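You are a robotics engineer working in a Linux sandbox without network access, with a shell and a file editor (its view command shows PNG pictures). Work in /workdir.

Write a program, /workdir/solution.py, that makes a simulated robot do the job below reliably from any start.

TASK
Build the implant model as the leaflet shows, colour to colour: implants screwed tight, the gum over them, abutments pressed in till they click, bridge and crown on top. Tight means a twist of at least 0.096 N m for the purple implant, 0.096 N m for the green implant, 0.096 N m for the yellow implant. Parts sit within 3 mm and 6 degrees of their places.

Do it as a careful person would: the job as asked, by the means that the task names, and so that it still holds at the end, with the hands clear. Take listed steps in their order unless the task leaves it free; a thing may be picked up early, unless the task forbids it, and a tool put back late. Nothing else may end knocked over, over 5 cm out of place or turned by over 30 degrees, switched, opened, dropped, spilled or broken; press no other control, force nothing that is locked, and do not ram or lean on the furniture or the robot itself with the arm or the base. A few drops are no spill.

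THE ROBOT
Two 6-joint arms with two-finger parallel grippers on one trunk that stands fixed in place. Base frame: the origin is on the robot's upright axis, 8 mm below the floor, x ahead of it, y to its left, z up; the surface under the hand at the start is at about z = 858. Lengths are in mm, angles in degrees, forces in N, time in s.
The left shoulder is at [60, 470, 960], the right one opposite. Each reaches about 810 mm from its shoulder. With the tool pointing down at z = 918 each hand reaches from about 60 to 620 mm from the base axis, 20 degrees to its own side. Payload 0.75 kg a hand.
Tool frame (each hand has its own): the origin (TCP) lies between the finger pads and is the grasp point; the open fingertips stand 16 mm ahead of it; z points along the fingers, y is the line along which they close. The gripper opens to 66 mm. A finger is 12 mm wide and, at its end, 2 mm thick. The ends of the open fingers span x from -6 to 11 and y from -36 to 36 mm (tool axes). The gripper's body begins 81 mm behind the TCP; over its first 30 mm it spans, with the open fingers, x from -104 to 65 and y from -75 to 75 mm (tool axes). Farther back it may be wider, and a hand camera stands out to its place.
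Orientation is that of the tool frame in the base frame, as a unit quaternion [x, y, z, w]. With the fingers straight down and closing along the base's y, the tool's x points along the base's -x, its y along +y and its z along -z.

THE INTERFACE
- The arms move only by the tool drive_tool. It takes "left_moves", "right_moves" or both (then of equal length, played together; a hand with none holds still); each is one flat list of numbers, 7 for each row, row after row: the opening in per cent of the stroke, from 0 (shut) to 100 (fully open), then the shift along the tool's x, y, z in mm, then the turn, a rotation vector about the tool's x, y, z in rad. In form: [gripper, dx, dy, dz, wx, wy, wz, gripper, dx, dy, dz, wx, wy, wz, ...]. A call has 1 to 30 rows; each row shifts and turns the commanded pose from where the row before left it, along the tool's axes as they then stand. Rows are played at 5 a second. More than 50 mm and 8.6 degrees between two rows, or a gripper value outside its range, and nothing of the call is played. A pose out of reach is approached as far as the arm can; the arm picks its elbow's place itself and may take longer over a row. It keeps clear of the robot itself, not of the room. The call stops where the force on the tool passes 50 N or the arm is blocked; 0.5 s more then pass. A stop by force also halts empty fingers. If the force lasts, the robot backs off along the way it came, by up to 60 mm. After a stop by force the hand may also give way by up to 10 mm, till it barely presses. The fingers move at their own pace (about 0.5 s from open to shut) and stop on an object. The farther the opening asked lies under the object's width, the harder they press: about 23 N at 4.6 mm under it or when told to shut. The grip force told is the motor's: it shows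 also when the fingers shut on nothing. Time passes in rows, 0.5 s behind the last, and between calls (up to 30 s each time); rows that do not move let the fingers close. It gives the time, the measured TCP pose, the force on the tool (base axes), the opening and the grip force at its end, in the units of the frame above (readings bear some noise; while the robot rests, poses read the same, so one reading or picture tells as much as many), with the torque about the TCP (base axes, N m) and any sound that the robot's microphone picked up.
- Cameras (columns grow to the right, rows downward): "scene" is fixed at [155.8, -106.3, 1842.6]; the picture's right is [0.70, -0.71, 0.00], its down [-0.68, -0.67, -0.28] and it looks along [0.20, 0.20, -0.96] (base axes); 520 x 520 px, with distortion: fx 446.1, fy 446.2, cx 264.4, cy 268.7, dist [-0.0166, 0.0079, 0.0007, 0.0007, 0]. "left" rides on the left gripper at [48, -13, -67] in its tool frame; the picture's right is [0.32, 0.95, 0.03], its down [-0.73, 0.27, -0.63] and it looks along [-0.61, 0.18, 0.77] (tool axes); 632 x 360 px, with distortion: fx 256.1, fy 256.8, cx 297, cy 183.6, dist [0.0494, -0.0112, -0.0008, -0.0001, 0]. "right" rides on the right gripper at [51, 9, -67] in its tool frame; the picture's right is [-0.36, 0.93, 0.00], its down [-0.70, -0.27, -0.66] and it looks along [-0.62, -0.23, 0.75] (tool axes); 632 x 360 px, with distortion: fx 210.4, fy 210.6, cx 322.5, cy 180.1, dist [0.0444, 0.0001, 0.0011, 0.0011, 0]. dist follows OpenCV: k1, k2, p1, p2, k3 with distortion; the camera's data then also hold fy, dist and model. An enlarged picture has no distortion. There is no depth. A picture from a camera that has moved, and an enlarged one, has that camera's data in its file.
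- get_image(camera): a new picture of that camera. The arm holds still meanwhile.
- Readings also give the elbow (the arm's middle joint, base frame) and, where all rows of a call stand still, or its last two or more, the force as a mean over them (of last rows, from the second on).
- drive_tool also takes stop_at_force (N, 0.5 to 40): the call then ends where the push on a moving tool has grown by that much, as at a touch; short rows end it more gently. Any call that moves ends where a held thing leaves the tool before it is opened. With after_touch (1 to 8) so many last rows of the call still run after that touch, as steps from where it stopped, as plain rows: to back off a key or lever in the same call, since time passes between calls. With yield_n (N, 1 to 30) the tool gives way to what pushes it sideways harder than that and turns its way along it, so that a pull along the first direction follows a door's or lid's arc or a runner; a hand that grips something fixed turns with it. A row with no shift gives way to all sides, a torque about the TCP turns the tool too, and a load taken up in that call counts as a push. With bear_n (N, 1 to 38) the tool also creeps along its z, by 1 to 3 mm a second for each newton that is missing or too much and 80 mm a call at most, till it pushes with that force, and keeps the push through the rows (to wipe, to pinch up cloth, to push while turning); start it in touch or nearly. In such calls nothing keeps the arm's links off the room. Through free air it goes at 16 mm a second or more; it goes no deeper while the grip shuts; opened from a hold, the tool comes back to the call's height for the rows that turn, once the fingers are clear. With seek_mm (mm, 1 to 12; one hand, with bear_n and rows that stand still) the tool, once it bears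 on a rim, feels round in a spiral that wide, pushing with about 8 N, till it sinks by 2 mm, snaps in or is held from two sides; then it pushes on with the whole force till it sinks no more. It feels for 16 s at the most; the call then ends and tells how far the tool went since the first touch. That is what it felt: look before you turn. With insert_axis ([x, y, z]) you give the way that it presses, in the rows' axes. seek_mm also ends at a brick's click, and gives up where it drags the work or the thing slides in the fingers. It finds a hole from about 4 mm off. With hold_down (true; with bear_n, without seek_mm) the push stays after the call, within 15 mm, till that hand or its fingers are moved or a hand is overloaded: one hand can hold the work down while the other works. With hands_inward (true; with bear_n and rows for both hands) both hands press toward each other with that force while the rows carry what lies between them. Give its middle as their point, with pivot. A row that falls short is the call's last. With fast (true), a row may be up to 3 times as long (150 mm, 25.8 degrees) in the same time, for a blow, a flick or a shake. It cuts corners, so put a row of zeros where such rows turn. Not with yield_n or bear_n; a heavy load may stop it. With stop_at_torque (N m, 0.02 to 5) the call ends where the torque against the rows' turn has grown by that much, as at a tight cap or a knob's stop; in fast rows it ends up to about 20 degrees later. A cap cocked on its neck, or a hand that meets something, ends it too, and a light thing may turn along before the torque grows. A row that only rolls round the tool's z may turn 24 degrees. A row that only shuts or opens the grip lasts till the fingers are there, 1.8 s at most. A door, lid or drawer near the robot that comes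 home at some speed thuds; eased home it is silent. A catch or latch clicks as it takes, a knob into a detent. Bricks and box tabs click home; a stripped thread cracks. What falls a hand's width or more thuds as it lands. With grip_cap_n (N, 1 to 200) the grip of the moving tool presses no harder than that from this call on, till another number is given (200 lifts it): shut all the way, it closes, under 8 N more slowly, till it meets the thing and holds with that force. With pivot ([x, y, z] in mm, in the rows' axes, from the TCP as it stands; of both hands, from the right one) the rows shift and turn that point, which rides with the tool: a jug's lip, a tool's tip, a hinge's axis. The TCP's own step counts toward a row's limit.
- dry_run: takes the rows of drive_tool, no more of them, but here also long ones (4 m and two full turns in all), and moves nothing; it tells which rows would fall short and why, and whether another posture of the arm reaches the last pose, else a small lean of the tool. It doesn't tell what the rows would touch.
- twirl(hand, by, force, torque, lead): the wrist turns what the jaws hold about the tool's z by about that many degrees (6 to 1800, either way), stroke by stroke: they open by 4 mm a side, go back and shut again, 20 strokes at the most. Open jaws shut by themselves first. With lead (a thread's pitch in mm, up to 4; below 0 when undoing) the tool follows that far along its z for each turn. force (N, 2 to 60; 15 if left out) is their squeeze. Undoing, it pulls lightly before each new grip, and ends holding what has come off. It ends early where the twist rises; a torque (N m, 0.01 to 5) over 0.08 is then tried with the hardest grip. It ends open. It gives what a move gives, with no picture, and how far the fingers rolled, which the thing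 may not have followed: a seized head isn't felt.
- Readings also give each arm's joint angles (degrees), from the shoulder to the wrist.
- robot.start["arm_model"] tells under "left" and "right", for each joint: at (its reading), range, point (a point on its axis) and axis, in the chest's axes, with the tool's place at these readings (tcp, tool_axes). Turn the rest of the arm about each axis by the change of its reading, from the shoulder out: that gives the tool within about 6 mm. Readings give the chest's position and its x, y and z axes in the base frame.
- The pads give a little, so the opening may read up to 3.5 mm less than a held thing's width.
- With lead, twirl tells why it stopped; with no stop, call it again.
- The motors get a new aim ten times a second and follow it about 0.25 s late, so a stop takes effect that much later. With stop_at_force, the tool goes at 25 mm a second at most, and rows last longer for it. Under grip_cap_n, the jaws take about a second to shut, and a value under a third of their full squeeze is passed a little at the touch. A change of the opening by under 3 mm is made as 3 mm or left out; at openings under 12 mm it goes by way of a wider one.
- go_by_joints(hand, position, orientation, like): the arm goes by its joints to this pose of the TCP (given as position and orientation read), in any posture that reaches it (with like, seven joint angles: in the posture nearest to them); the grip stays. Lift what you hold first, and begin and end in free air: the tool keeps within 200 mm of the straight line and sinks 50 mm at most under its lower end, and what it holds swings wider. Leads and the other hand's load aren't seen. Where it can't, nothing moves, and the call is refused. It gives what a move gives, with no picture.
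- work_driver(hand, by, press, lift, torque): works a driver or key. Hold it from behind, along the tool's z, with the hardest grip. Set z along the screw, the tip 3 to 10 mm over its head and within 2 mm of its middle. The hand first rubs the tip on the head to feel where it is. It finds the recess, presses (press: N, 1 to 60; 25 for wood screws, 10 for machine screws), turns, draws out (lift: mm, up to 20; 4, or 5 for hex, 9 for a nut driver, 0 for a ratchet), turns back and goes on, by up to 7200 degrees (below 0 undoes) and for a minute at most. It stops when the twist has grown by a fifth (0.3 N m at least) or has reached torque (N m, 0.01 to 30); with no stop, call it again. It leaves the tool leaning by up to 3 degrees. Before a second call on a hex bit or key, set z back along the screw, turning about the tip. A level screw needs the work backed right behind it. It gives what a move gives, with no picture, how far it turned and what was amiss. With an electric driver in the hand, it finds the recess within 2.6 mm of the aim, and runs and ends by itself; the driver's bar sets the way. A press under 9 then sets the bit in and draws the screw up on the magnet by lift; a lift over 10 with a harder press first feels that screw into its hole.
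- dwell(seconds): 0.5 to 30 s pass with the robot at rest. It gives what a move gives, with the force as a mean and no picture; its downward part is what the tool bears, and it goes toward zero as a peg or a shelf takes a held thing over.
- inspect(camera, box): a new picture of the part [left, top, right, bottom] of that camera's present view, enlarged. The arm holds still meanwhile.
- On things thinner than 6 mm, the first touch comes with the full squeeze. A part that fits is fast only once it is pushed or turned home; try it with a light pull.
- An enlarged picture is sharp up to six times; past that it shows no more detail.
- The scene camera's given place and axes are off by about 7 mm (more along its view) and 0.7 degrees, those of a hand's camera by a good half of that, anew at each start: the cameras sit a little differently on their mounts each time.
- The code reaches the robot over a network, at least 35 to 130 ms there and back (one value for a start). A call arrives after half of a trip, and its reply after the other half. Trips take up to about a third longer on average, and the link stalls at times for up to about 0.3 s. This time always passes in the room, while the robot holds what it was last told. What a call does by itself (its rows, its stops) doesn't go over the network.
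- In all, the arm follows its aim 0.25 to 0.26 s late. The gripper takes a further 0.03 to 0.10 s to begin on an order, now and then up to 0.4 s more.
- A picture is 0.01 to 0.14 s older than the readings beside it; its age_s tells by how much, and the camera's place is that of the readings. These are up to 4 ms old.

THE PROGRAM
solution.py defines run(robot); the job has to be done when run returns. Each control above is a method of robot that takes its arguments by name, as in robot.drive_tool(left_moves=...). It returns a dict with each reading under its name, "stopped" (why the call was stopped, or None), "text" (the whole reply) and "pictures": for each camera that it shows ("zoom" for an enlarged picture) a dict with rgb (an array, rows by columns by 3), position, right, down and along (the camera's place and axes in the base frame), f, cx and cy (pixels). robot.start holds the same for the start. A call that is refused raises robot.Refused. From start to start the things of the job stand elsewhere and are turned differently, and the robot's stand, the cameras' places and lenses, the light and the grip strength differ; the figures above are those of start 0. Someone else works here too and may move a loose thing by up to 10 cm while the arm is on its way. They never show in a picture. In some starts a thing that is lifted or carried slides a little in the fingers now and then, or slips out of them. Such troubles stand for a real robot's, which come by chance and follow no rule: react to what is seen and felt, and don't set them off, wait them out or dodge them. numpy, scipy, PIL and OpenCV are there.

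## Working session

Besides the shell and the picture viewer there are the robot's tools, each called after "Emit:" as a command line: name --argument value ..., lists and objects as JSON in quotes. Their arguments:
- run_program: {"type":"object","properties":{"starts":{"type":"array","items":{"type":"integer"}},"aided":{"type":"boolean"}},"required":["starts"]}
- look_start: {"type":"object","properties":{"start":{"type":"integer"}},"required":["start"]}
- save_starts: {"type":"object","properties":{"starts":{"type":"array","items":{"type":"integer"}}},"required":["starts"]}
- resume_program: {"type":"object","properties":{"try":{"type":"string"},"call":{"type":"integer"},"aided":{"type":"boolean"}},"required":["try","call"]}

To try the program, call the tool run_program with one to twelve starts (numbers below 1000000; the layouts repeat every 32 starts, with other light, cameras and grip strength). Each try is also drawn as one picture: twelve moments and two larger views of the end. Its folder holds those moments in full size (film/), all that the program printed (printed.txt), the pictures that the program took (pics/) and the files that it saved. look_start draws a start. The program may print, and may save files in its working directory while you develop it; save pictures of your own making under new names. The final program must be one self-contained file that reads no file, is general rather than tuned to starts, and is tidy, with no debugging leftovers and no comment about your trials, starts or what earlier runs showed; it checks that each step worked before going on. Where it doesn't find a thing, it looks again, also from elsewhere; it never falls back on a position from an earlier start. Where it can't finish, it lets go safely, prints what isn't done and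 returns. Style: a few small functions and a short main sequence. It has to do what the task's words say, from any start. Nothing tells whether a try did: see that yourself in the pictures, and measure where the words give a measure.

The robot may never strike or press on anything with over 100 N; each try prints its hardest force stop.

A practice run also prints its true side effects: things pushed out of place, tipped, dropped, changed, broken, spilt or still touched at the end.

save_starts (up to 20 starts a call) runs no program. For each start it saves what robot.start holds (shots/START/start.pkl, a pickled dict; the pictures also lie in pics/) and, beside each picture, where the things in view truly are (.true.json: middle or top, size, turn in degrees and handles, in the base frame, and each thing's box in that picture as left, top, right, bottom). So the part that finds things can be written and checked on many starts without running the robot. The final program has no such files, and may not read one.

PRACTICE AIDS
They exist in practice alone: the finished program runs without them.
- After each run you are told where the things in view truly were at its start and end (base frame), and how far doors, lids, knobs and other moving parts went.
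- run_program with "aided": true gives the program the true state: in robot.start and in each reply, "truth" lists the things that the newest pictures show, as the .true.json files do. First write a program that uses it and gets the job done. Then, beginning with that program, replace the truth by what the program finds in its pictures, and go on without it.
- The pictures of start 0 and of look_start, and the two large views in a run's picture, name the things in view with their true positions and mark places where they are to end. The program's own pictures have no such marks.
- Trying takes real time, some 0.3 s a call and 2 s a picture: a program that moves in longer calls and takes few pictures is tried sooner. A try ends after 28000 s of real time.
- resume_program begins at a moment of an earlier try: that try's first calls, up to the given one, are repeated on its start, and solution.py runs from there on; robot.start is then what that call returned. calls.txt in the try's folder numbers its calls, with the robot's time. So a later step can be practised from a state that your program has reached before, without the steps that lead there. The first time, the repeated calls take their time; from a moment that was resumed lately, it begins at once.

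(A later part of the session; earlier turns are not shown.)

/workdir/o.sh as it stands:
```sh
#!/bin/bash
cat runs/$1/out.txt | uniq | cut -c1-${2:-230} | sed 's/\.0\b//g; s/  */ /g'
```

View /workdir/runs/046_start144/film.png

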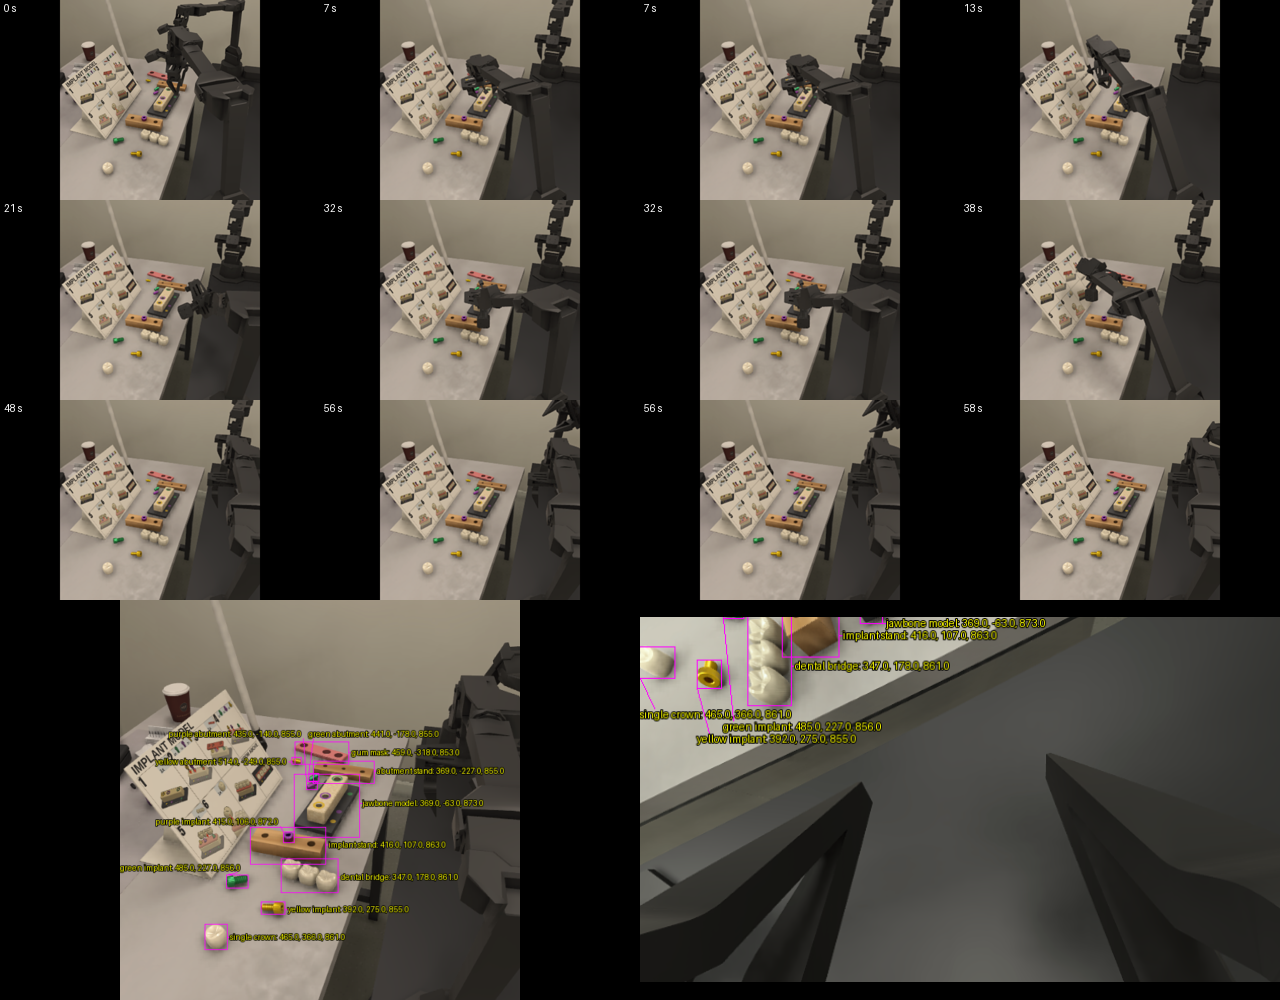

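```bash
cd /workdir; cat src/50_arm.py
```

```text
# ---------------------------------------------------------------- the arms

ELBOW, FOREARM, HAND = np.array([59.55, 0, 300]), 300, 199.7
LINKS = [(0 * X, Z), (0 * X, Y), (ELBOW, Y), (0 * X, X), (FOREARM * X, Y), (HAND * X, X)]
LOWEST, HIGHEST = np.array([-130, -70, 31, -166, 14, -168]), np.array([130, 66, 161, 166, 119, 168])
LEEWAY, SWEEP = np.array([1, 1, 2, 1, 1, 1]), np.array([3, 2, 2, 1, 1.5, .4])
STIFFNESS = np.array([43, 265, 227, 78, 37, 10.4]) * 1000 * np.radians(1) ** 2
MOST_SLACK = np.array([.2, .8, .7, .6, .6, .3])
WIDEST, PADS = 66.0, np.array([3.3, 0, 10])
SOUNDS = {"snap": 1, "click": 1, "pop": -1}


def beads(start, end, count, crowding=1.0):
    """A row of balls (x, y, z, radius)."""
    return np.add(start, np.outer(np.linspace(0, 1, count) ** crowding, np.subtract(end, start)))


FINGER = np.vstack([beads((tip, .5, 15.2, .8), (root, 12, -40, 9.5), 11, 1.5)
                    for tip, root in ((-.5, -12), (4, 0), (8.5, 13))]
                   + [beads((-14, 11, z, 12), (20, 11, z, 12), 3) for z in (-54, -68)])
BODY = np.vstack([beads((4, -62, -91, 24), (4, 62, -91, 24), 7), beads((-20, 0, -100, 24), (30, 0, -88, 22), 3),
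                  beads((60, -16, -83, 20), (60, 16, -83, 20), 3), beads((-6, 0, -120, 34), (0, 0, -205, 38), 4)]
                 + [beads((-94, y, -114, 20), (-45, y, -128, 20), 3) for y in (-11, 11)])


def hand_balls(opening):
    finger = FINGER + [0, opening / 2, 0, 0]
    return np.vstack([finger, finger * [1, -1, 1, 1], BODY])


@functools.lru_cache(None)
def hand_shape(opening):
    """The fingers and the gripper's body, a little larger than they are."""
    tip = [(x, y, 16.5) for x in (-1.5, 9.7) for y in (-.7, 2)]
    waist = [(x, y, -14) for x in (-12.5, 16) for y in (1.8, 16)]
    root = [(x, y, z) for x, z in ((-26, -54), (24, -40), (24, -54)) for y in (2, 24)]
    fingers = [(np.add(corners, opening / 2 * Y) * [1, side, 1],) for side in (-1, 1)
               for corners in (tip + waist, waist + root)]
    return Shape(fingers + [(block(20, 76, -105, -60),), (block(36, 30, -235, -100),),
                            (block(40, 23, -142, -97) - 72 * X,), (block(20, 25, -98, -76) + 50 * X,)])


def fingertips(opening):
    corners = [(x, y, 16) for x in (-.7, 8.9) for y in (-.35, 1.25)]
    corners += [(-11.2, 2.55, -14), (15, 2.55, -14), (-11.2, 8.65, -14), (15, 14.65, -14)]
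    return Shape([(np.add(corners, opening / 2 * Y) * [1, side, 1], "dark") for side in (-1, 1)])


FOREARM_SHAPE = Shape([(block(180, 32, -30, 30) + 150 * X,)])
SUBSETS = np.array(list(itertools.product((0, 1), repeat=6))[1:])


class Arm:
    """joints and tool are true values: the motors' readings with the calibrated offsets."""

    def __init__(self, robot, name):
        self.robot, self.name, side = robot, name, 1 if name == "right" else -1
        self.signs, self.shoulder = np.array([side, 1, 1, side, 1, side]), np.array([60, -470 * side, 960])
        self.parked = np.array([85 * side, -12, 100, 0, 92, 0])
        self.offsets, self.slack, self.opening = np.zeros(6), np.zeros((3, 6)), WIDEST
        self.held, self.grasp, self.source, self.clicks = None, None, None, 0
        self.note(robot.start)
        self.aim = self.first = self.joints
        self.camera = Camera(robot, name, self)

    def frames(self, joints):
        frame, out = pose(position=self.shoulder), []
        for (link, axis), degrees in zip(LINKS, np.transpose(joints - np.array([0, 0, 90, 0, 0, 0]))):
            frame = frame @ pose(turn(axis, degrees), link)
            out.append(frame)
        return out

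    def tool_at(self, joints):
        return self.frames(joints)[-1] @ pose(turn(Y, 90))

    def solve(self, tool):
        """The joints for one tool pose or many; out of reach, the elbow comes out straight."""
        x, y, z = np.transpose(tool[..., :3, 3] - HAND * tool[..., :3, 2] - self.shoulder)
        upper, crook = norm(ELBOW), np.arctan2(ELBOW[0], ELBOW[2])
        bend = np.arccos(np.clip((x * x + y * y + z * z - upper ** 2 - FOREARM ** 2) / (2 * upper * FOREARM), -1, 1))
        lean = np.arctan2(np.hypot(x, y), z) - np.arctan2(FOREARM * np.sin(bend), upper + FOREARM * np.cos(bend))
        arm = np.degrees([np.arctan2(y, x), lean - crook, bend + crook])
        m = turn(Y, 90 - arm[1] - arm[2]) @ turn(Z, -arm[0]) @ tool[..., :3, :3] @ turn(Y, -90)
        wrist = np.degrees([np.arctan2(m[..., 1, 0], -m[..., 2, 0]), np.arccos(np.clip(m[..., 0, 0], -1, 1)),
                            np.arctan2(m[..., 0, 1], m[..., 0, 2])])
        return np.transpose(np.concatenate([arm, wrist]))

    def jacobian(self, joints, point):
        """How a point that rides with the tool shifts (mm), and the tool turns, for a degree of each joint."""
        frames = self.frames(joints)
        axes = np.array([frame[:3, :3] @ axis for frame, (_, axis) in zip(frames, LINKS)])
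        return np.c_[np.radians(np.cross(axes, [point - frame[:3, 3] for frame in frames])), axes].T

    def balls(self, joints, opening, load=None):
        """Balls that fill the forearm, the hand and a load (points in the tool frame), for many postures."""
        frames = self.frames(joints)
        hand = hand_balls(opening) if load is None else np.vstack([hand_balls(opening), np.c_[load, 0 * load[:, 0]]])
        forearm = beads((60, 0, 0, 36), (260, 0, 0, 36), 6)
        points = [balls[:, :3] @ frame[:, :3, :3].swapaxes(1, 2) + frame[:, None, :3, 3]
                  for balls, frame in ((hand, frames[5] @ pose(turn(Y, 90))), (forearm, frames[2]))]
        return np.concatenate(points, axis=1), np.r_[hand[:, 3], forearm[:, 3]]

    def load(self):
        return apply(self.grasp, self.held.shape.corners[::5]) if self.held else None

    def bodies(self):
        return [(hand_shape(round(self.width)), self.tool), (FOREARM_SHAPE, self.frames(self.joints)[2])]

    def note(self, reply):
        """Takes in a reply; the joint and the pose readings are merged, as both are rounded."""
        read = np.delete(reply[f"{self.name}_joint angles"], 2) * self.signs
        told = pose(Rotation.from_quat(reply[f"{self.name}_orientation"]).as_matrix(), reply[f"{self.name}_position"])
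        trust = np.repeat([.2, .4], 3)
        slopes = self.jacobian(read, told[:3, 3]) * trust[:, None]
        read += np.linalg.solve(slopes.T @ slopes + np.eye(6), slopes.T @ (gap(self.tool_at(read), told) * trust))
        self.reply, self.joints, self.width = reply, read + self.offsets, reply[f"{self.name}_gripper_width"]
        self.tool = self.tool_at(self.joints)
        if self.held:
            self.held.place = self.tool @ self.grasp
            if self.width < 4 or "left the tool" in reply["text"]:
                self.held.place, self.held = None, None

    def bears(self):
        """Whether the hand presses down on something by more than the joints' friction can account for."""
        return self.reply[f"{self.name}_contact_force"][2] > 17

    def lag(self, joints, ways):
        """How far the aim must lie from the joints to move each one up (1) or down (-1), or to hold it (0)."""
        lean, forearm = np.radians([joints[1] + 11, joints[1] + joints[2]])
        load = 5.9 * np.sin(lean) + 3.4 * np.sin(forearm)
        sag, friction = np.array([0, -.3 - .17 * load, -.25, 0, -.05, 0]), [.14, .6 + .09 * load, .55, .22, .3, .13]
        return sag + ways * friction + self.slack[ways + 1, range(6)] - self.offsets

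    def play(self, aims, **options):
        """Sends the motors through these aims, one row each; tells whether they got through."""
        for first in range(0, len(aims), 30):
            tools = self.tool_at(np.array([self.aim, *aims[first:first + 30]]))
            steps = inv(tools[:-1]) @ tools[1:]
            rows = np.c_[np.full(len(steps), 100 * self.opening / WIDEST), steps[:, :3, 3],
                         Rotation.from_matrix(steps[:, :3, :3]).as_rotvec()]
            self.note(self.robot.drive_tool(**{f"{self.name}_moves": rows.ravel().tolist()}, **options))
            self.aim = aims[first:first + 30][-1]
            self.clicks += sum(self.reply["text"].count(sound) * worth for sound, worth in SOUNDS.items())
            if self.reply["stopped"]:
                self.jump(self.joints)
                return False
        return True

    def jump(self, joints):
        """Aims the motors at a posture outright, whatever their aim was."""
        aim, self.aim = joints + self.lag(joints, np.zeros(6, int)), self.joints - self.offsets
        tool = self.tool_at(aim)
        with contextlib.suppress(self.robot.Refused):
            self.note(self.robot.go_by_joints(hand=self.name, position=tool[:3, 3].tolist(),
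                                              orientation=Rotation.from_matrix(tool[:3, :3]).as_quat().tolist(),
                                              like=np.insert(aim * self.signs, 2, 0).tolist()))
            self.aim = aim

    def ease(self):
        """Takes off the push, by aiming the motors at where they are."""
        self.play(np.linspace(self.aim, self.joints + self.lag(self.joints, np.zeros(6, int)), 7)[1:])

    def follow(self, path, pace=1.0, newtons=0):
        """Eases through these postures, the aim leading each joint by its lag, pressing down with that force."""
        path = np.array([self.joints, *np.clip(path, LOWEST - 4 * LEEWAY, HIGHEST + 4 * LEEWAY)])
        tools = self.tool_at(fine := subdivide(path))
        turns = Rotation.from_matrix((inv(tools[:-1]) @ tools[1:])[:, :3, :3]).magnitude()
        cost = np.max([norm(np.diff(tools[:, :3, 3], axis=0), axis=1) / 50, np.degrees(turns) / 14,
                       abs(np.diff(fine, axis=0)).max(1) / 16], axis=0) / pace + 1e-6
        share = np.linspace(0, 1, int(1.5 * cost.sum()) + 4)[1:]
        at = np.interp((3 - 2 * share) * share ** 2 * cost.sum(), np.r_[0, cost.cumsum()], range(len(fine)))
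        stops = np.transpose([np.interp(at, range(len(fine)), joint) for joint in fine.T])
        ways, aims, passed = np.zeros(6, int), [], path[0]
        for stop in stops:
            moves = abs(stop - passed) > .15
            ways, passed = np.where(moves, np.sign(stop - passed), ways).astype(int), np.where(moves, stop, passed)
            aims.append(stop + self.lag(stop, ways) + self.give(stop, newtons, self.tool[:3, 3]))
        return self.play(aims, fast=True)

    def rise(self, height):
        """Lifts the tool, in a straight line if that is within reach."""
        path = np.array([self.solve(shifted(self.tool, step * Z)) for step in np.linspace(0, height, 5)[1:]])
        return self.follow(path, .3) if joint_margin(path).min() > -4 else self.dip(-height, .3)

    def nudge(self, step):
        """A small move of some joints, from which their lag is learnt."""
        ways, goal = np.sign(step).astype(int), self.joints + step
        if abs(step).max() > 2.5 or joint_margin(goal) < -4:
            self.follow([goal], .3)
            return
        aim = goal + self.lag(goal, ways)
        self.play([self.aim + (aim - self.aim) * share for share in (.6, .9, 1)])
        gone = self.joints - goal + step
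        for way in (-1, 1):
            miss = aim - self.joints - self.lag(self.joints, np.full(6, way))
            stuck = (ways == way) & (gone * way < np.minimum(.3 * abs(step), .06))
            told = (ways == way) | (gone * way > .12)
            self.slack[way + 1] += np.clip(.5 * miss * told + .07 * way * stuck, -.3, .3)
        self.slack = np.clip(self.slack, -MOST_SLACK, MOST_SLACK)
        self.slack[1] = (self.slack[0] + self.slack[2]) / 2

    def settle(self, goal, tolerance, point=(0, 0, 0), tries=14):
        """Brings a point of the tool frame, and the tool's turn, within the tolerance (mm, degrees) of a pose.

        Each joint moves in small jerks, so only those are moved that are worth their jerk."""
        goal, point = goal @ pose(position=point), pose(position=point)
        self.slack *= .8
        for k in range(tries):
            error = gap(self.tool @ point, goal) / tolerance
            if norm(error) < 1 + k / tries or self.bears():
                break
            slopes = self.jacobian(self.joints, goal[:3, 3]) / np.array(tolerance)[:, None] * SUBSETS[:, None]
            steps = np.linalg.solve(slopes.swapaxes(1, 2) @ slopes + .02 * np.eye(6), (error @ slopes)[..., None])
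            rest, jerks = norm(error - (slopes @ steps)[..., 0], axis=1), .09 * norm(slopes, axis=(1, 2))
            self.nudge(steps[np.hypot(rest, jerks).argmin(), :, 0])

    def dipped(self, joints, depth):
        """The posture in which the shoulder alone has lowered the tool by that much."""
        return joints + np.eye(6)[1] * np.degrees(depth / norm((self.tool_at(joints)[:3, 3] - self.shoulder)[:2]))

    def dip(self, depth, pace=.12):
        return self.follow([self.dipped(self.joints, depth)], pace)

    def give(self, joints, newtons, point):
        """How far beyond each joint must be aimed to press down at a point with that force."""
        return -newtons * self.jacobian(joints, point)[2] / STIFFNESS if newtons else 0

    def push(self, newtons, point):
        return self.play([self.aim + self.give(self.joints, newtons, point)] * 3)

    def grip(self, opening):
        self.opening = min(opening, WIDEST)
        return self.play([self.aim] * 2)


def subdivide(path, step=2.0):
    return np.vstack([path[:1]] + [np.linspace(a, b, int(abs(b - a).max() / step) + 2)[1:]
                                   for a, b in zip(path[:-1], path[1:])])


def joint_margin(joints):
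    return np.min(np.minimum(joints - LOWEST, HIGHEST - joints) / LEEWAY, axis=-1)
```

```bash
cd /workdir; cat src/60_bench.py
```

```text
# ---------------------------------------------------------------- the bench: what is where, and ways between it


class Trouble(Exception):
    """A step that can't be done."""


class Bench:
    def __init__(self, robot):
        self.robot, self.scene = robot, Camera(robot, "scene")
        self.arms = [Arm(robot, "left"), Arm(robot, "right")]
        self.things, self.homes = make_things(), {}
        self.jaw, self.table, self.top, self.fences = self.things["jaw"], 850.0, None, []

    def other(self, arm):
        return self.arms[arm is self.arms[0]]

    def nearest_arm(self, point):
        return min(self.arms, key=lambda arm: norm(arm.shoulder - point))

    def grow(self, factor):
        for thing in self.things.values():
            thing.resize(1 if thing.kind == "lamp" else thing.scale * factor)

    def seat(self, part, level):
        """The pose of a part over its place, at a level above the jaw's top."""
        x = {"gum": 0, "bridge": 21, "crown": HOLE_X["yellow"]}.get(part.kind, HOLE_X.get(part.colour))
        return self.jaw.place @ pose(position=part.scale * np.array([x, 0, JAW_TOP + level]))

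    def fix(self, part, level):
        """Notes a part as mounted; the gum counts as a piece of the jaw from then on."""
        part.level, part.place = level, self.seat(part, level)
        if part.kind == "gum":
            self.jaw.models[0] += [(corners + JAW_TOP * Z, *rest) for corners, *rest in part.models[0]]
            self.jaw.colour, part.place = part.colour, None
            self.jaw.resize(self.jaw.scale)

    def found(self, thing, place):
        thing.place = place
        self.homes.setdefault(thing, place)
        for part in self.things.values():
            if part.level is not None and part.place is not None:
                part.place = self.seat(part, part.level)

    def loose(self, without):
        """The things, but one, that may be lifted."""
        return [t for t in self.things.values() if t.place is not None and t.level is None and t is not without
                and t.kind not in ("jaw", "leaflet", "lamp")]

    def rivals(self, thing):
        """The things that this one may be mistaken for."""
        return [t for t in self.things.values()
                if t.colour == thing.colour and t is not thing and t.level is None and t.kind != "lamp"]

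    def solids(self, *without):
        things = [(t.shape, t.place) for t in self.things.values() if t.place is not None and t not in without]
        return things + [body for arm in self.arms if arm not in without for body in arm.bodies()]

    def room(self, arm, joints, opening, without=(), load=None):
        """For each posture, the arm's least gap to the things, and to the table."""
        points, radii = arm.balls(joints, opening, load)
        flat, sizes = points.reshape(-1, 3), np.tile(radii, len(points))
        gaps = [shape.room(place, flat, sizes) for shape, place in self.solids(arm, *without) + self.fences]
        return np.min(gaps, axis=0).reshape(len(points), -1).min(1), (points[..., 2] - radii).min(1) - self.table


def routes(arm, goal):
    yield [goal]
    for lift in (25, 50, 90, 150):
        yield [arm.dipped((arm.joints + goal) / 2, -lift), goal]
        yield [arm.dipped(arm.joints, -lift), arm.dipped(goal, -lift), goal]
    for lift, shoulder, elbow in itertools.product((50, 120), (-15, -40), (80, 110)):
        tucked = [np.r_[end[0], shoulder, elbow, end[3:]] for end in (arm.joints, goal)]
        yield [arm.dipped(arm.joints, -lift), *tucked, arm.dipped(goal, -lift), goal]
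    random = np.random.default_rng(0)
    for spread in np.linspace(5, 30, 150):
        first, last = arm.dipped(arm.joints, -random.uniform(0, 80)), arm.dipped(goal, -random.uniform(0, 80))
        between = np.linspace(first, last, 5)[1:-1:2] + random.normal(0, spread, (2, 6))
        yield [first, *np.clip(between, LOWEST, HIGHEST), last, goal]


def travel(bench, arm, goal):
    """Takes an arm to a posture by the lowest way that keeps clear of everything."""
    best, least = None, 12.0
    for route in routes(arm, goal):
        postures = subdivide(np.array([arm.joints, *route]))
        things, table = bench.room(arm, postures, arm.width, [arm.held], arm.load())
        gaps = np.minimum(things, table - 8)
        gone = np.r_[0, np.cumsum(abs(np.diff(postures, axis=0)).max(1))]
        lack = np.max(np.minimum(18, np.minimum(gaps[0] + gone / 2, gaps[-1] + (gone[-1] - gone) / 2)) - gaps)
        if lack < least:
            best, least = route, lack
        if lack < 1:
            break
    return best is not None and arm.follow(best, .7 if arm.held else 1)


def park(bench, *arms):
    for arm in arms or bench.arms:
        if abs(arm.joints - arm.parked).max() > 8:
            if not any(travel(bench, arm, arm.parked) for _ in range(3)):
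                raise Trouble(f"the {arm.name} arm found no free way back")
            arm.jump(arm.parked)


# ---------------------------------------------------------------- finding things

AREAS = {"jaw": (3000, 25000), "gum": (1500, 16000), "bridge": (1500, 12000), "crown": (400, 5000),
         "stand": (1200, 25000), "lamp": (2000, 16000), "implant": (60, 2500), "abutment": (40, 2000)}


def leaning(bench, thing, view, spot):
    """The best pose and score of a round part as it stands or leans in its hole, if that is near the spot."""
    if not thing.round or norm((bench.seat(thing, 0)[:3, 3] - spot)[:2]) > 60:
        return None, 0
    starts = bench.seat(thing, ENTRY[thing.kind] - 3) @ pose(np.array(attitudes(10, 60) + attitudes(32, 30)))
    starts = [*starts, bench.seat(thing, SEATED[thing.kind])]
    return max((fit_seen(thing, start, view, [2, 2, 2, 8, 8, 8], 4) for start in starts), key=lambda found: found[1])


def fit_seen(thing, start, view, slack, reach):
    """A fit that counts less if most of the thing is hidden."""
    place, score = thing.fit(start, view, slack, reach)
    if .3 < score < .8:
        place, score = thing.fit(place, view, slack, 3)
    seen, whole = outline(thing.shape, place, view)
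    return place, score * min(1, len(seen) / (.4 * whole + 1))


def recognise(bench, thing, view, spot, way, *ignored):
    """Tries the attitudes of a thing on the patch near a spot; returns the best pose and its score."""
    view.behind(bench.solids(thing, *ignored))
    reach, best = .7 * thing.shape.radius, leaning(bench, thing, view, spot)
    every = thing.attitudes + thing.odd if thing.odd else []
    for rotations, on_top, doubt in ((thing.attitudes, False, 0), (thing.odd, False, .04), (every, True, .08)):
        slack = [10, 10, 10, 20, 20, 20] if thing.round or doubt else [15, 15, 4, 1, 1, 10]
        guesses = [thing.resting(turn(Z, way) @ rotation, spot, bench.table) for rotation in rotations]
        guesses = [overlay(thing.shape, grounded(bench, thing, guess, view, on_top), view, reach) for guess in guesses]
        for guess, _ in sorted(guesses, key=lambda guess: -guess[1])[:6]:
            place, score = fit_seen(thing, grounded(bench, thing, guess, view, on_top), view, slack, 4 + reach / 10)
            if score - doubt > best[1]:
                far = norm(place[:3, 3] - view.eye) > 400
                best = grounded(bench, thing, place, view, on_top) if far else place, score - doubt
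            if best[1] > .85:
                return best
    return best


def grounded(bench, thing, place, view, on_top):
    """Slides a pose along the sight line to the table, or as far above it as keeps it out of the other things.

    With on_top, it ends in front of them all."""
    core = apply(place, {"implant": 37, "abutment": 16}.get(thing.kind, 8) * thing.scale * Z)
    lifts = np.arange(0, 120 if thing.odd else 1, 1.5) + bench.table - thing.lowest(place)
    steps = np.outer(lifts, (core - view.eye) / min(core[2] - view.eye[2], -1))
    free = np.ones(len(steps), bool)
    for other in bench.things.values():
        if other.kind in ("jaw", "stand", "gum") and other.place is not None:
            free &= other.shape.room(other.place, core + steps, np.full(len(steps), 5.0)) > 0
    return shifted(place, steps[np.argmax(np.minimum.accumulate(free[::-1])[::-1] if on_top else free)])


def search(bench, thing, camera, views):
    """Looks closely at each patch in the views that may be the thing; sets its place if it is found.

    A patch counts the less, the better it also suits another thing of that colour."""
    level, radius = bench.table + min(thing.shape.half[2], 25), min(thing.shape.radius, 120)
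    spots, best = [], (None, 0)
    for view in views:
        for spot, way in blobs(view.behind(bench.solids(thing)), thing.colour, level, AREAS[thing.kind]):
            if 180 < spot[0] < 850 and all(norm(spot - other) > 12 for other, _ in spots):
                spots.append((spot, way))
    last_seen = [350, 0, 0] if thing.place is None else thing.middle()
    for spot, way in sorted(spots, key=lambda s: norm(s[0] - last_seen)):
        view = camera.look([spot], 1.2 * radius + 15)
        place, score = recognise(bench, thing, view, spot, way)
        if score > .6:
            rival = max([.5] + [recognise(bench, other, view, spot, way, thing)[1] for other in bench.rivals(thing)])
            if score > rival - .06 * (score > .8):
                best = max(best, (place, score - (rival - .5) / 2), key=lambda found: found[1])
        if best[1] > .8:
            break
    if best[0] is not None:
        bench.found(thing, best[0])
    return best[0] is not None


def overview(bench):
    return [bench.scene.look([[480, y, bench.table]], 290, balance=True) for y in (0, 300, -280)]


def find_leaflet(bench):
    leaflet, behind = bench.things["leaflet"], bench.jaw.place[:3, 3] + [260, 120, 0]
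    view, found = bench.scene.look([behind + 100 * Z], 380).behind(bench.solids(leaflet)), []
    for scale, yaw in itertools.product((.95, .975, 1, 1.025), range(-110, -69, 10)):
        leaflet.resize(scale)
        guess = overlay(leaflet.shape, pose(turn(Z, yaw), behind), view, 160)[0]
        found.append((*leaflet.fit(overlay(leaflet.shape, guess, view, 40)[0], view, [40, 40, 3, 1, 1, 8], 25), scale))
    leaflet.place, _, scale = max(found, key=lambda f: f[1])
    leaflet.resize(scale)


def find_lamps(bench):
    """A lamp may stand on either side of the leaflet, which may hide it from the scene camera."""
    for name, side in (("left lamp", -1), ("right lamp", 1)):
        spot = apply(bench.things["leaflet"].place, 280 * side * X)
        if not search(bench, bench.things[name], bench.scene, [bench.scene.look([spot], 200)]):
            peek(bench, bench.things[name], spot, (200, 450))
    park(bench)


def survey(bench):
    find_leaflet(bench)
    find_lamps(bench)
    views = overview(bench)
    for kind in ("stand", "gum", "bridge", "crown", "implant", "abutment"):
        for thing in bench.things.values():
            if thing.kind == kind:
                search(bench, thing, bench.scene, views)
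    feet = np.vstack([t.corners() for t in bench.things.values() if t.place is not None])[:, :2]
    bench.fences, bench.top = [], Piece([(*foot, z) for foot in feet[ConvexHull(feet).vertices] for z in (0, 2000)])


def stays(bench, thing, views):
    """Whether one of the views shows a thing where it is thought to be."""
    return thing.place is not None and any(
        fit(thing.shape, thing.place, view.behind(bench.solids(thing)), [2, 2, 1, 1, 1, 2], 3)[1] > .6
        for view in views if view.holds(view.project(thing.middle())))


def peek(bench, thing, spot, distances=(200, 300)):
    """Looks for a thing round a spot with the nearer hand's camera."""
    arm = bench.nearest_arm(spot)
    park(bench, bench.other(arm))
    arm.opening = WIDEST
    posture = view_along(bench, arm, spot, distances, -Z)
    return travel(bench, arm, posture) and search(bench, thing, arm.camera, [arm.camera.look()])


def sweep(bench, thing):
    """Looks for a thing with the hands' cameras, all over the table."""
    spots = [bench.jaw.place[:3, 3] + [x, y, 0] for x in (0, 140) for y in range(-375, 400, 150)]
    spots.sort(key=lambda spot: spot[1] if thing.place is None else norm(spot - thing.middle()))
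    return any(peek(bench, thing, spot) for spot in spots)


def refresh(bench, wanted):
    """With the arms out of the way, finds again whatever is no longer in its place."""
    for _ in range(2):
        park(bench)
        views = overview(bench)
        lost = [t for t in bench.things.values() if t.level is None and t.kind not in ("leaflet", "lamp")
                and not (stays(bench, t, views) or search(bench, t, bench.scene, views))]
        lost = [t for t in lost if (t is wanted or t.place is None) and not sweep(bench, t)]
        if wanted not in lost:
            return
        for thing in bench.rivals(wanted):
            thing.place = None
    raise Trouble(f"the {wanted.name} was not found")


# ---------------------------------------------------------------- calibration on the jaw


def free(bench, arm, postures, distance):
    """Those of the postures that are within reach and that far from everything."""
    postures = postures[joint_margin(postures) > 0][:500]
    if len(postures):
        postures = postures[np.minimum(*bench.room(arm, postures, arm.opening, [arm.held], arm.load())) > distance]
    return postures


def viewpoints(bench, arm, target, distances):
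    """Free postures in which the hand's camera faces the target."""
    random = np.random.default_rng(0)
    gazes = Rotation.random(20000, rng=random).as_matrix()
    eyes = target - gazes[:, :, 2] * random.uniform(*distances, (len(gazes), 1))
    tools = pose(gazes @ turn(X, -12), eyes) @ inv(arm.camera.mount)
    postures = arm.solve(tools[(gazes[:, 2, 2] < -.5) & (tools[:, 2, 2] < -.4)])
    return free(bench, arm, postures[joint_margin(postures) > 3], 22)


def view_along(bench, arm, target, distances, way):
    """The viewpoint from which the camera looks most nearly that way."""
    return max(viewpoints(bench, arm, target, distances), default=arm.joints,
               key=lambda joints: (arm.tool_at(joints) @ arm.camera.mount)[:3, 2] @ way)


def unlike(postures, start, count):
    """Some of the postures, as different from each other as may be."""
    chosen = [start]
    for _ in range(min(count, len(postures))):
        chosen.append(postures[norm((postures[:, None] - chosen) * SWEEP, axis=2).min(1).argmax()])
    return chosen[1:]


def sight_jaw(bench, arm):
    """Pictures the jaw from all round; returns the joints and the jaw's pose in the camera for each view."""
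    jaw, sights, fingers = bench.jaw, [], []
    postures = unlike(viewpoints(bench, arm, jaw.middle(), (180, 300)), arm.joints, 12)
    while postures:
        postures.sort(key=lambda joints: abs(joints - arm.joints).max())
        if not travel(bench, arm, postures.pop(0)):
            continue
        view = arm.camera.look(balance=True).behind(arm.bodies())
        place = overlay(jaw.shape, jaw.place, view, 60)[0]
        for reach in (12, 8, 3):
            place, score = jaw.fit(place, view, [20, 20, 20, 5, 5, 5], reach)
        if score > .6:
            sights.append((arm, arm.joints, inv(view.camera) @ place))
        place, score = fit(fingertips(arm.width), arm.tool, view.behind([]), [4, 4, 4, .3, .3, .3], 8)
        fingers.append(inv(view.camera) @ place)
    park(bench, arm)
    return sights, np.median(fingers, axis=0)[:3, 3]


def calibrate(bench):
    """Finds the joints' offsets, the cameras' true seats, the things' size and the table's height."""
    jaw, cameras = bench.jaw, [arm.camera for arm in bench.arms] + [bench.scene]
    view = bench.scene.look(jaw.corners(), 15).behind(bench.solids(jaw))
    from_above = inv(view.camera) @ jaw.fit(jaw.place, view, [20, 20, 40, 3, 3, 3], 5)[0]
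    (left, right), fingers = zip(*[sight_jaw(bench, arm) for arm in bench.arms])
    sights, weights = left + right, np.ones((len(left + right), 1))

    def unpack(x):
        mounts = [moved(camera.mount, step) for camera, step in zip(cameras, x[12:30].reshape(3, 6))]
        return x[:12].reshape(2, 6), mounts, pose(turn(Z, x[33]), x[30:33]), 1 + x[34] / 100

    def misses(x):
        offsets, mounts, place, growth = unpack(x)
        seen = [(arm.tool_at(joints + offsets[bench.arms.index(arm)]) @ mounts[bench.arms.index(arm)], sight)
                for arm, joints, sight in sights] + [(mounts[2], from_above)]
        out = np.array([gap(place, camera @ pose(sight[:3, :3], growth * sight[:3, 3])) for camera, sight in seen])
        return np.r_[np.ravel(out[:-1] * weights / np.repeat([.5, .25], 3)), out[-1] / [1, 1, 2, .4, .4, .1],
                     np.ravel([apply(mount, seen) for mount, seen in zip(mounts, fingers)]) / .5,
                     x[:30] / ([1, .7, .7, 3, 3, 3] * 2 + [4, 4, 4, .5, .5, .5] * 2 + [8, 8, 12, .7, .7, .7])]

    x = np.r_[np.zeros(30), jaw.place[:3, 3], heading(jaw.place[:, 0]), 0]
    for _ in range(3):
        result = least_squares(misses, x, method="lm", x_scale=1.0, max_nfev=300)
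        x, spread = result.x, norm(result.fun[:6 * len(sights)].reshape(-1, 6), axis=1, keepdims=True) / weights
        weights = 1 / np.hypot(1, (spread / 4) ** 2)
    offsets, mounts, jaw.place, growth = unpack(x)
    for camera, mount in zip(cameras, mounts):
        camera.mount = mount
    for arm, offset in zip(bench.arms, offsets):
        arm.offsets = arm.offsets + offset
        arm.note(arm.reply)
    bench.grow(growth)
    bench.table = jaw.place[2, 3]
    return min(len(left), len(right)) > 4 and np.median(spread) < 4


def find_jaw(bench, arm, roll):
    """Looks for the jaw with the scene camera, or with an arm's from where it began, with the wrist rolled."""
    if arm is None:
        return search(bench, bench.jaw, bench.scene, overview(bench))
    arm.jump(arm.first + np.eye(6)[5] * roll)
    seen = search(bench, bench.jaw, arm.camera, [arm.camera.look(balance=True)])
    arm.jump(arm.parked)
    if seen:
        bench.jaw.place = overlay(bench.jaw.shape, bench.jaw.place, bench.scene.look(bench.jaw.corners(), 60), 60)[0]
    return seen


def prepare(bench):
    for arm in bench.arms:
        arm.jump(arm.parked)
    rolls = itertools.cycle((-40, 0, 40))
    for arm, scale in itertools.product((None, *bench.arms), (.96, .92, 1, .88, 1.04, .94, .98)):
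        bench.grow(scale / bench.jaw.scale)
        if find_jaw(bench, arm, next(rolls)):
            bench.fences = [(Shape(fence_model()), pose(turn(Z, -90), bench.jaw.place[:3, 3]))]
            if calibrate(bench):
                return survey(bench)
    raise Trouble("the jaw model was not seen well enough")
```

```bash
cd /workdir; ./o.sh 046_start144 260 | head -60; cat runs/046_start144/calls.txt | cut -c1-220 | tail -30
```

```text
 <36 drive_tool> right hand out of reach, approached as far as the arm can: row 7 (row 7: the arm would meet the robot's body; short by 18 mm and 5 degrees)
Stopped: row 1 steps farther than a row can; nothing moved. Not done: yellow implant, purple implant, green implant, gum, yellow abutment, purple abutment, green abutment, bridge, crown.
 V gum [242.1 120.4 -54.1] 0 81
 V bridge [-256.4 -51.2 -70.8] 0 87
 V crown [-377.8 43. -70.8] 0 -25
 V yellow implant [-278.6 -18.4 -37.4] 79 124
 V yellow abutment [226.6 166.6 -64. ] 104 163
 V purple implant [-153.4 25.1 -20.4] 0 113
 V purple abutment [ 88.3 74.9 -64. ] 104 2
 V green implant [-361.7 79.8 -36.4] 83 0
 V green abutment [ 45.7 85.5 -64. ] 104 -170
VERDICT ['gum', 'bridge', 'crown', 'yellow implant', 'yellow abutment', 'purple implant', 'purple abutment', 'green implant', 'green abutment'] False
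real 68.19604778289795
11 10.1 s inspect
12 13.3 s drive_tool
13 13.4 s inspect
14 16.2 s drive_tool
15 16.3 s inspect
16 18.2 s drive_tool
17 18.2 s inspect
18 21.4 s drive_tool
19 21.5 s inspect
20 25.6 s drive_tool
21 25.6 s inspect
22 32.3 s drive_tool
23 34.0 s drive_tool
24 34.1 s inspect
25 36.2 s drive_tool
26 36.2 s inspect
27 38.5 s drive_tool
28 38.6 s inspect
29 40.8 s drive_tool
30 40.9 s inspect
31 43.1 s drive_tool
32 43.2 s inspect
33 47.9 s drive_tool
34 48.6 s go_by_joints
35 55.8 s drive_tool
36 57.8 s drive_tool
37 57.9 s inspect
38 58.1 s inspect
39 58.2 s inspect
40 58.3 s inspect
```

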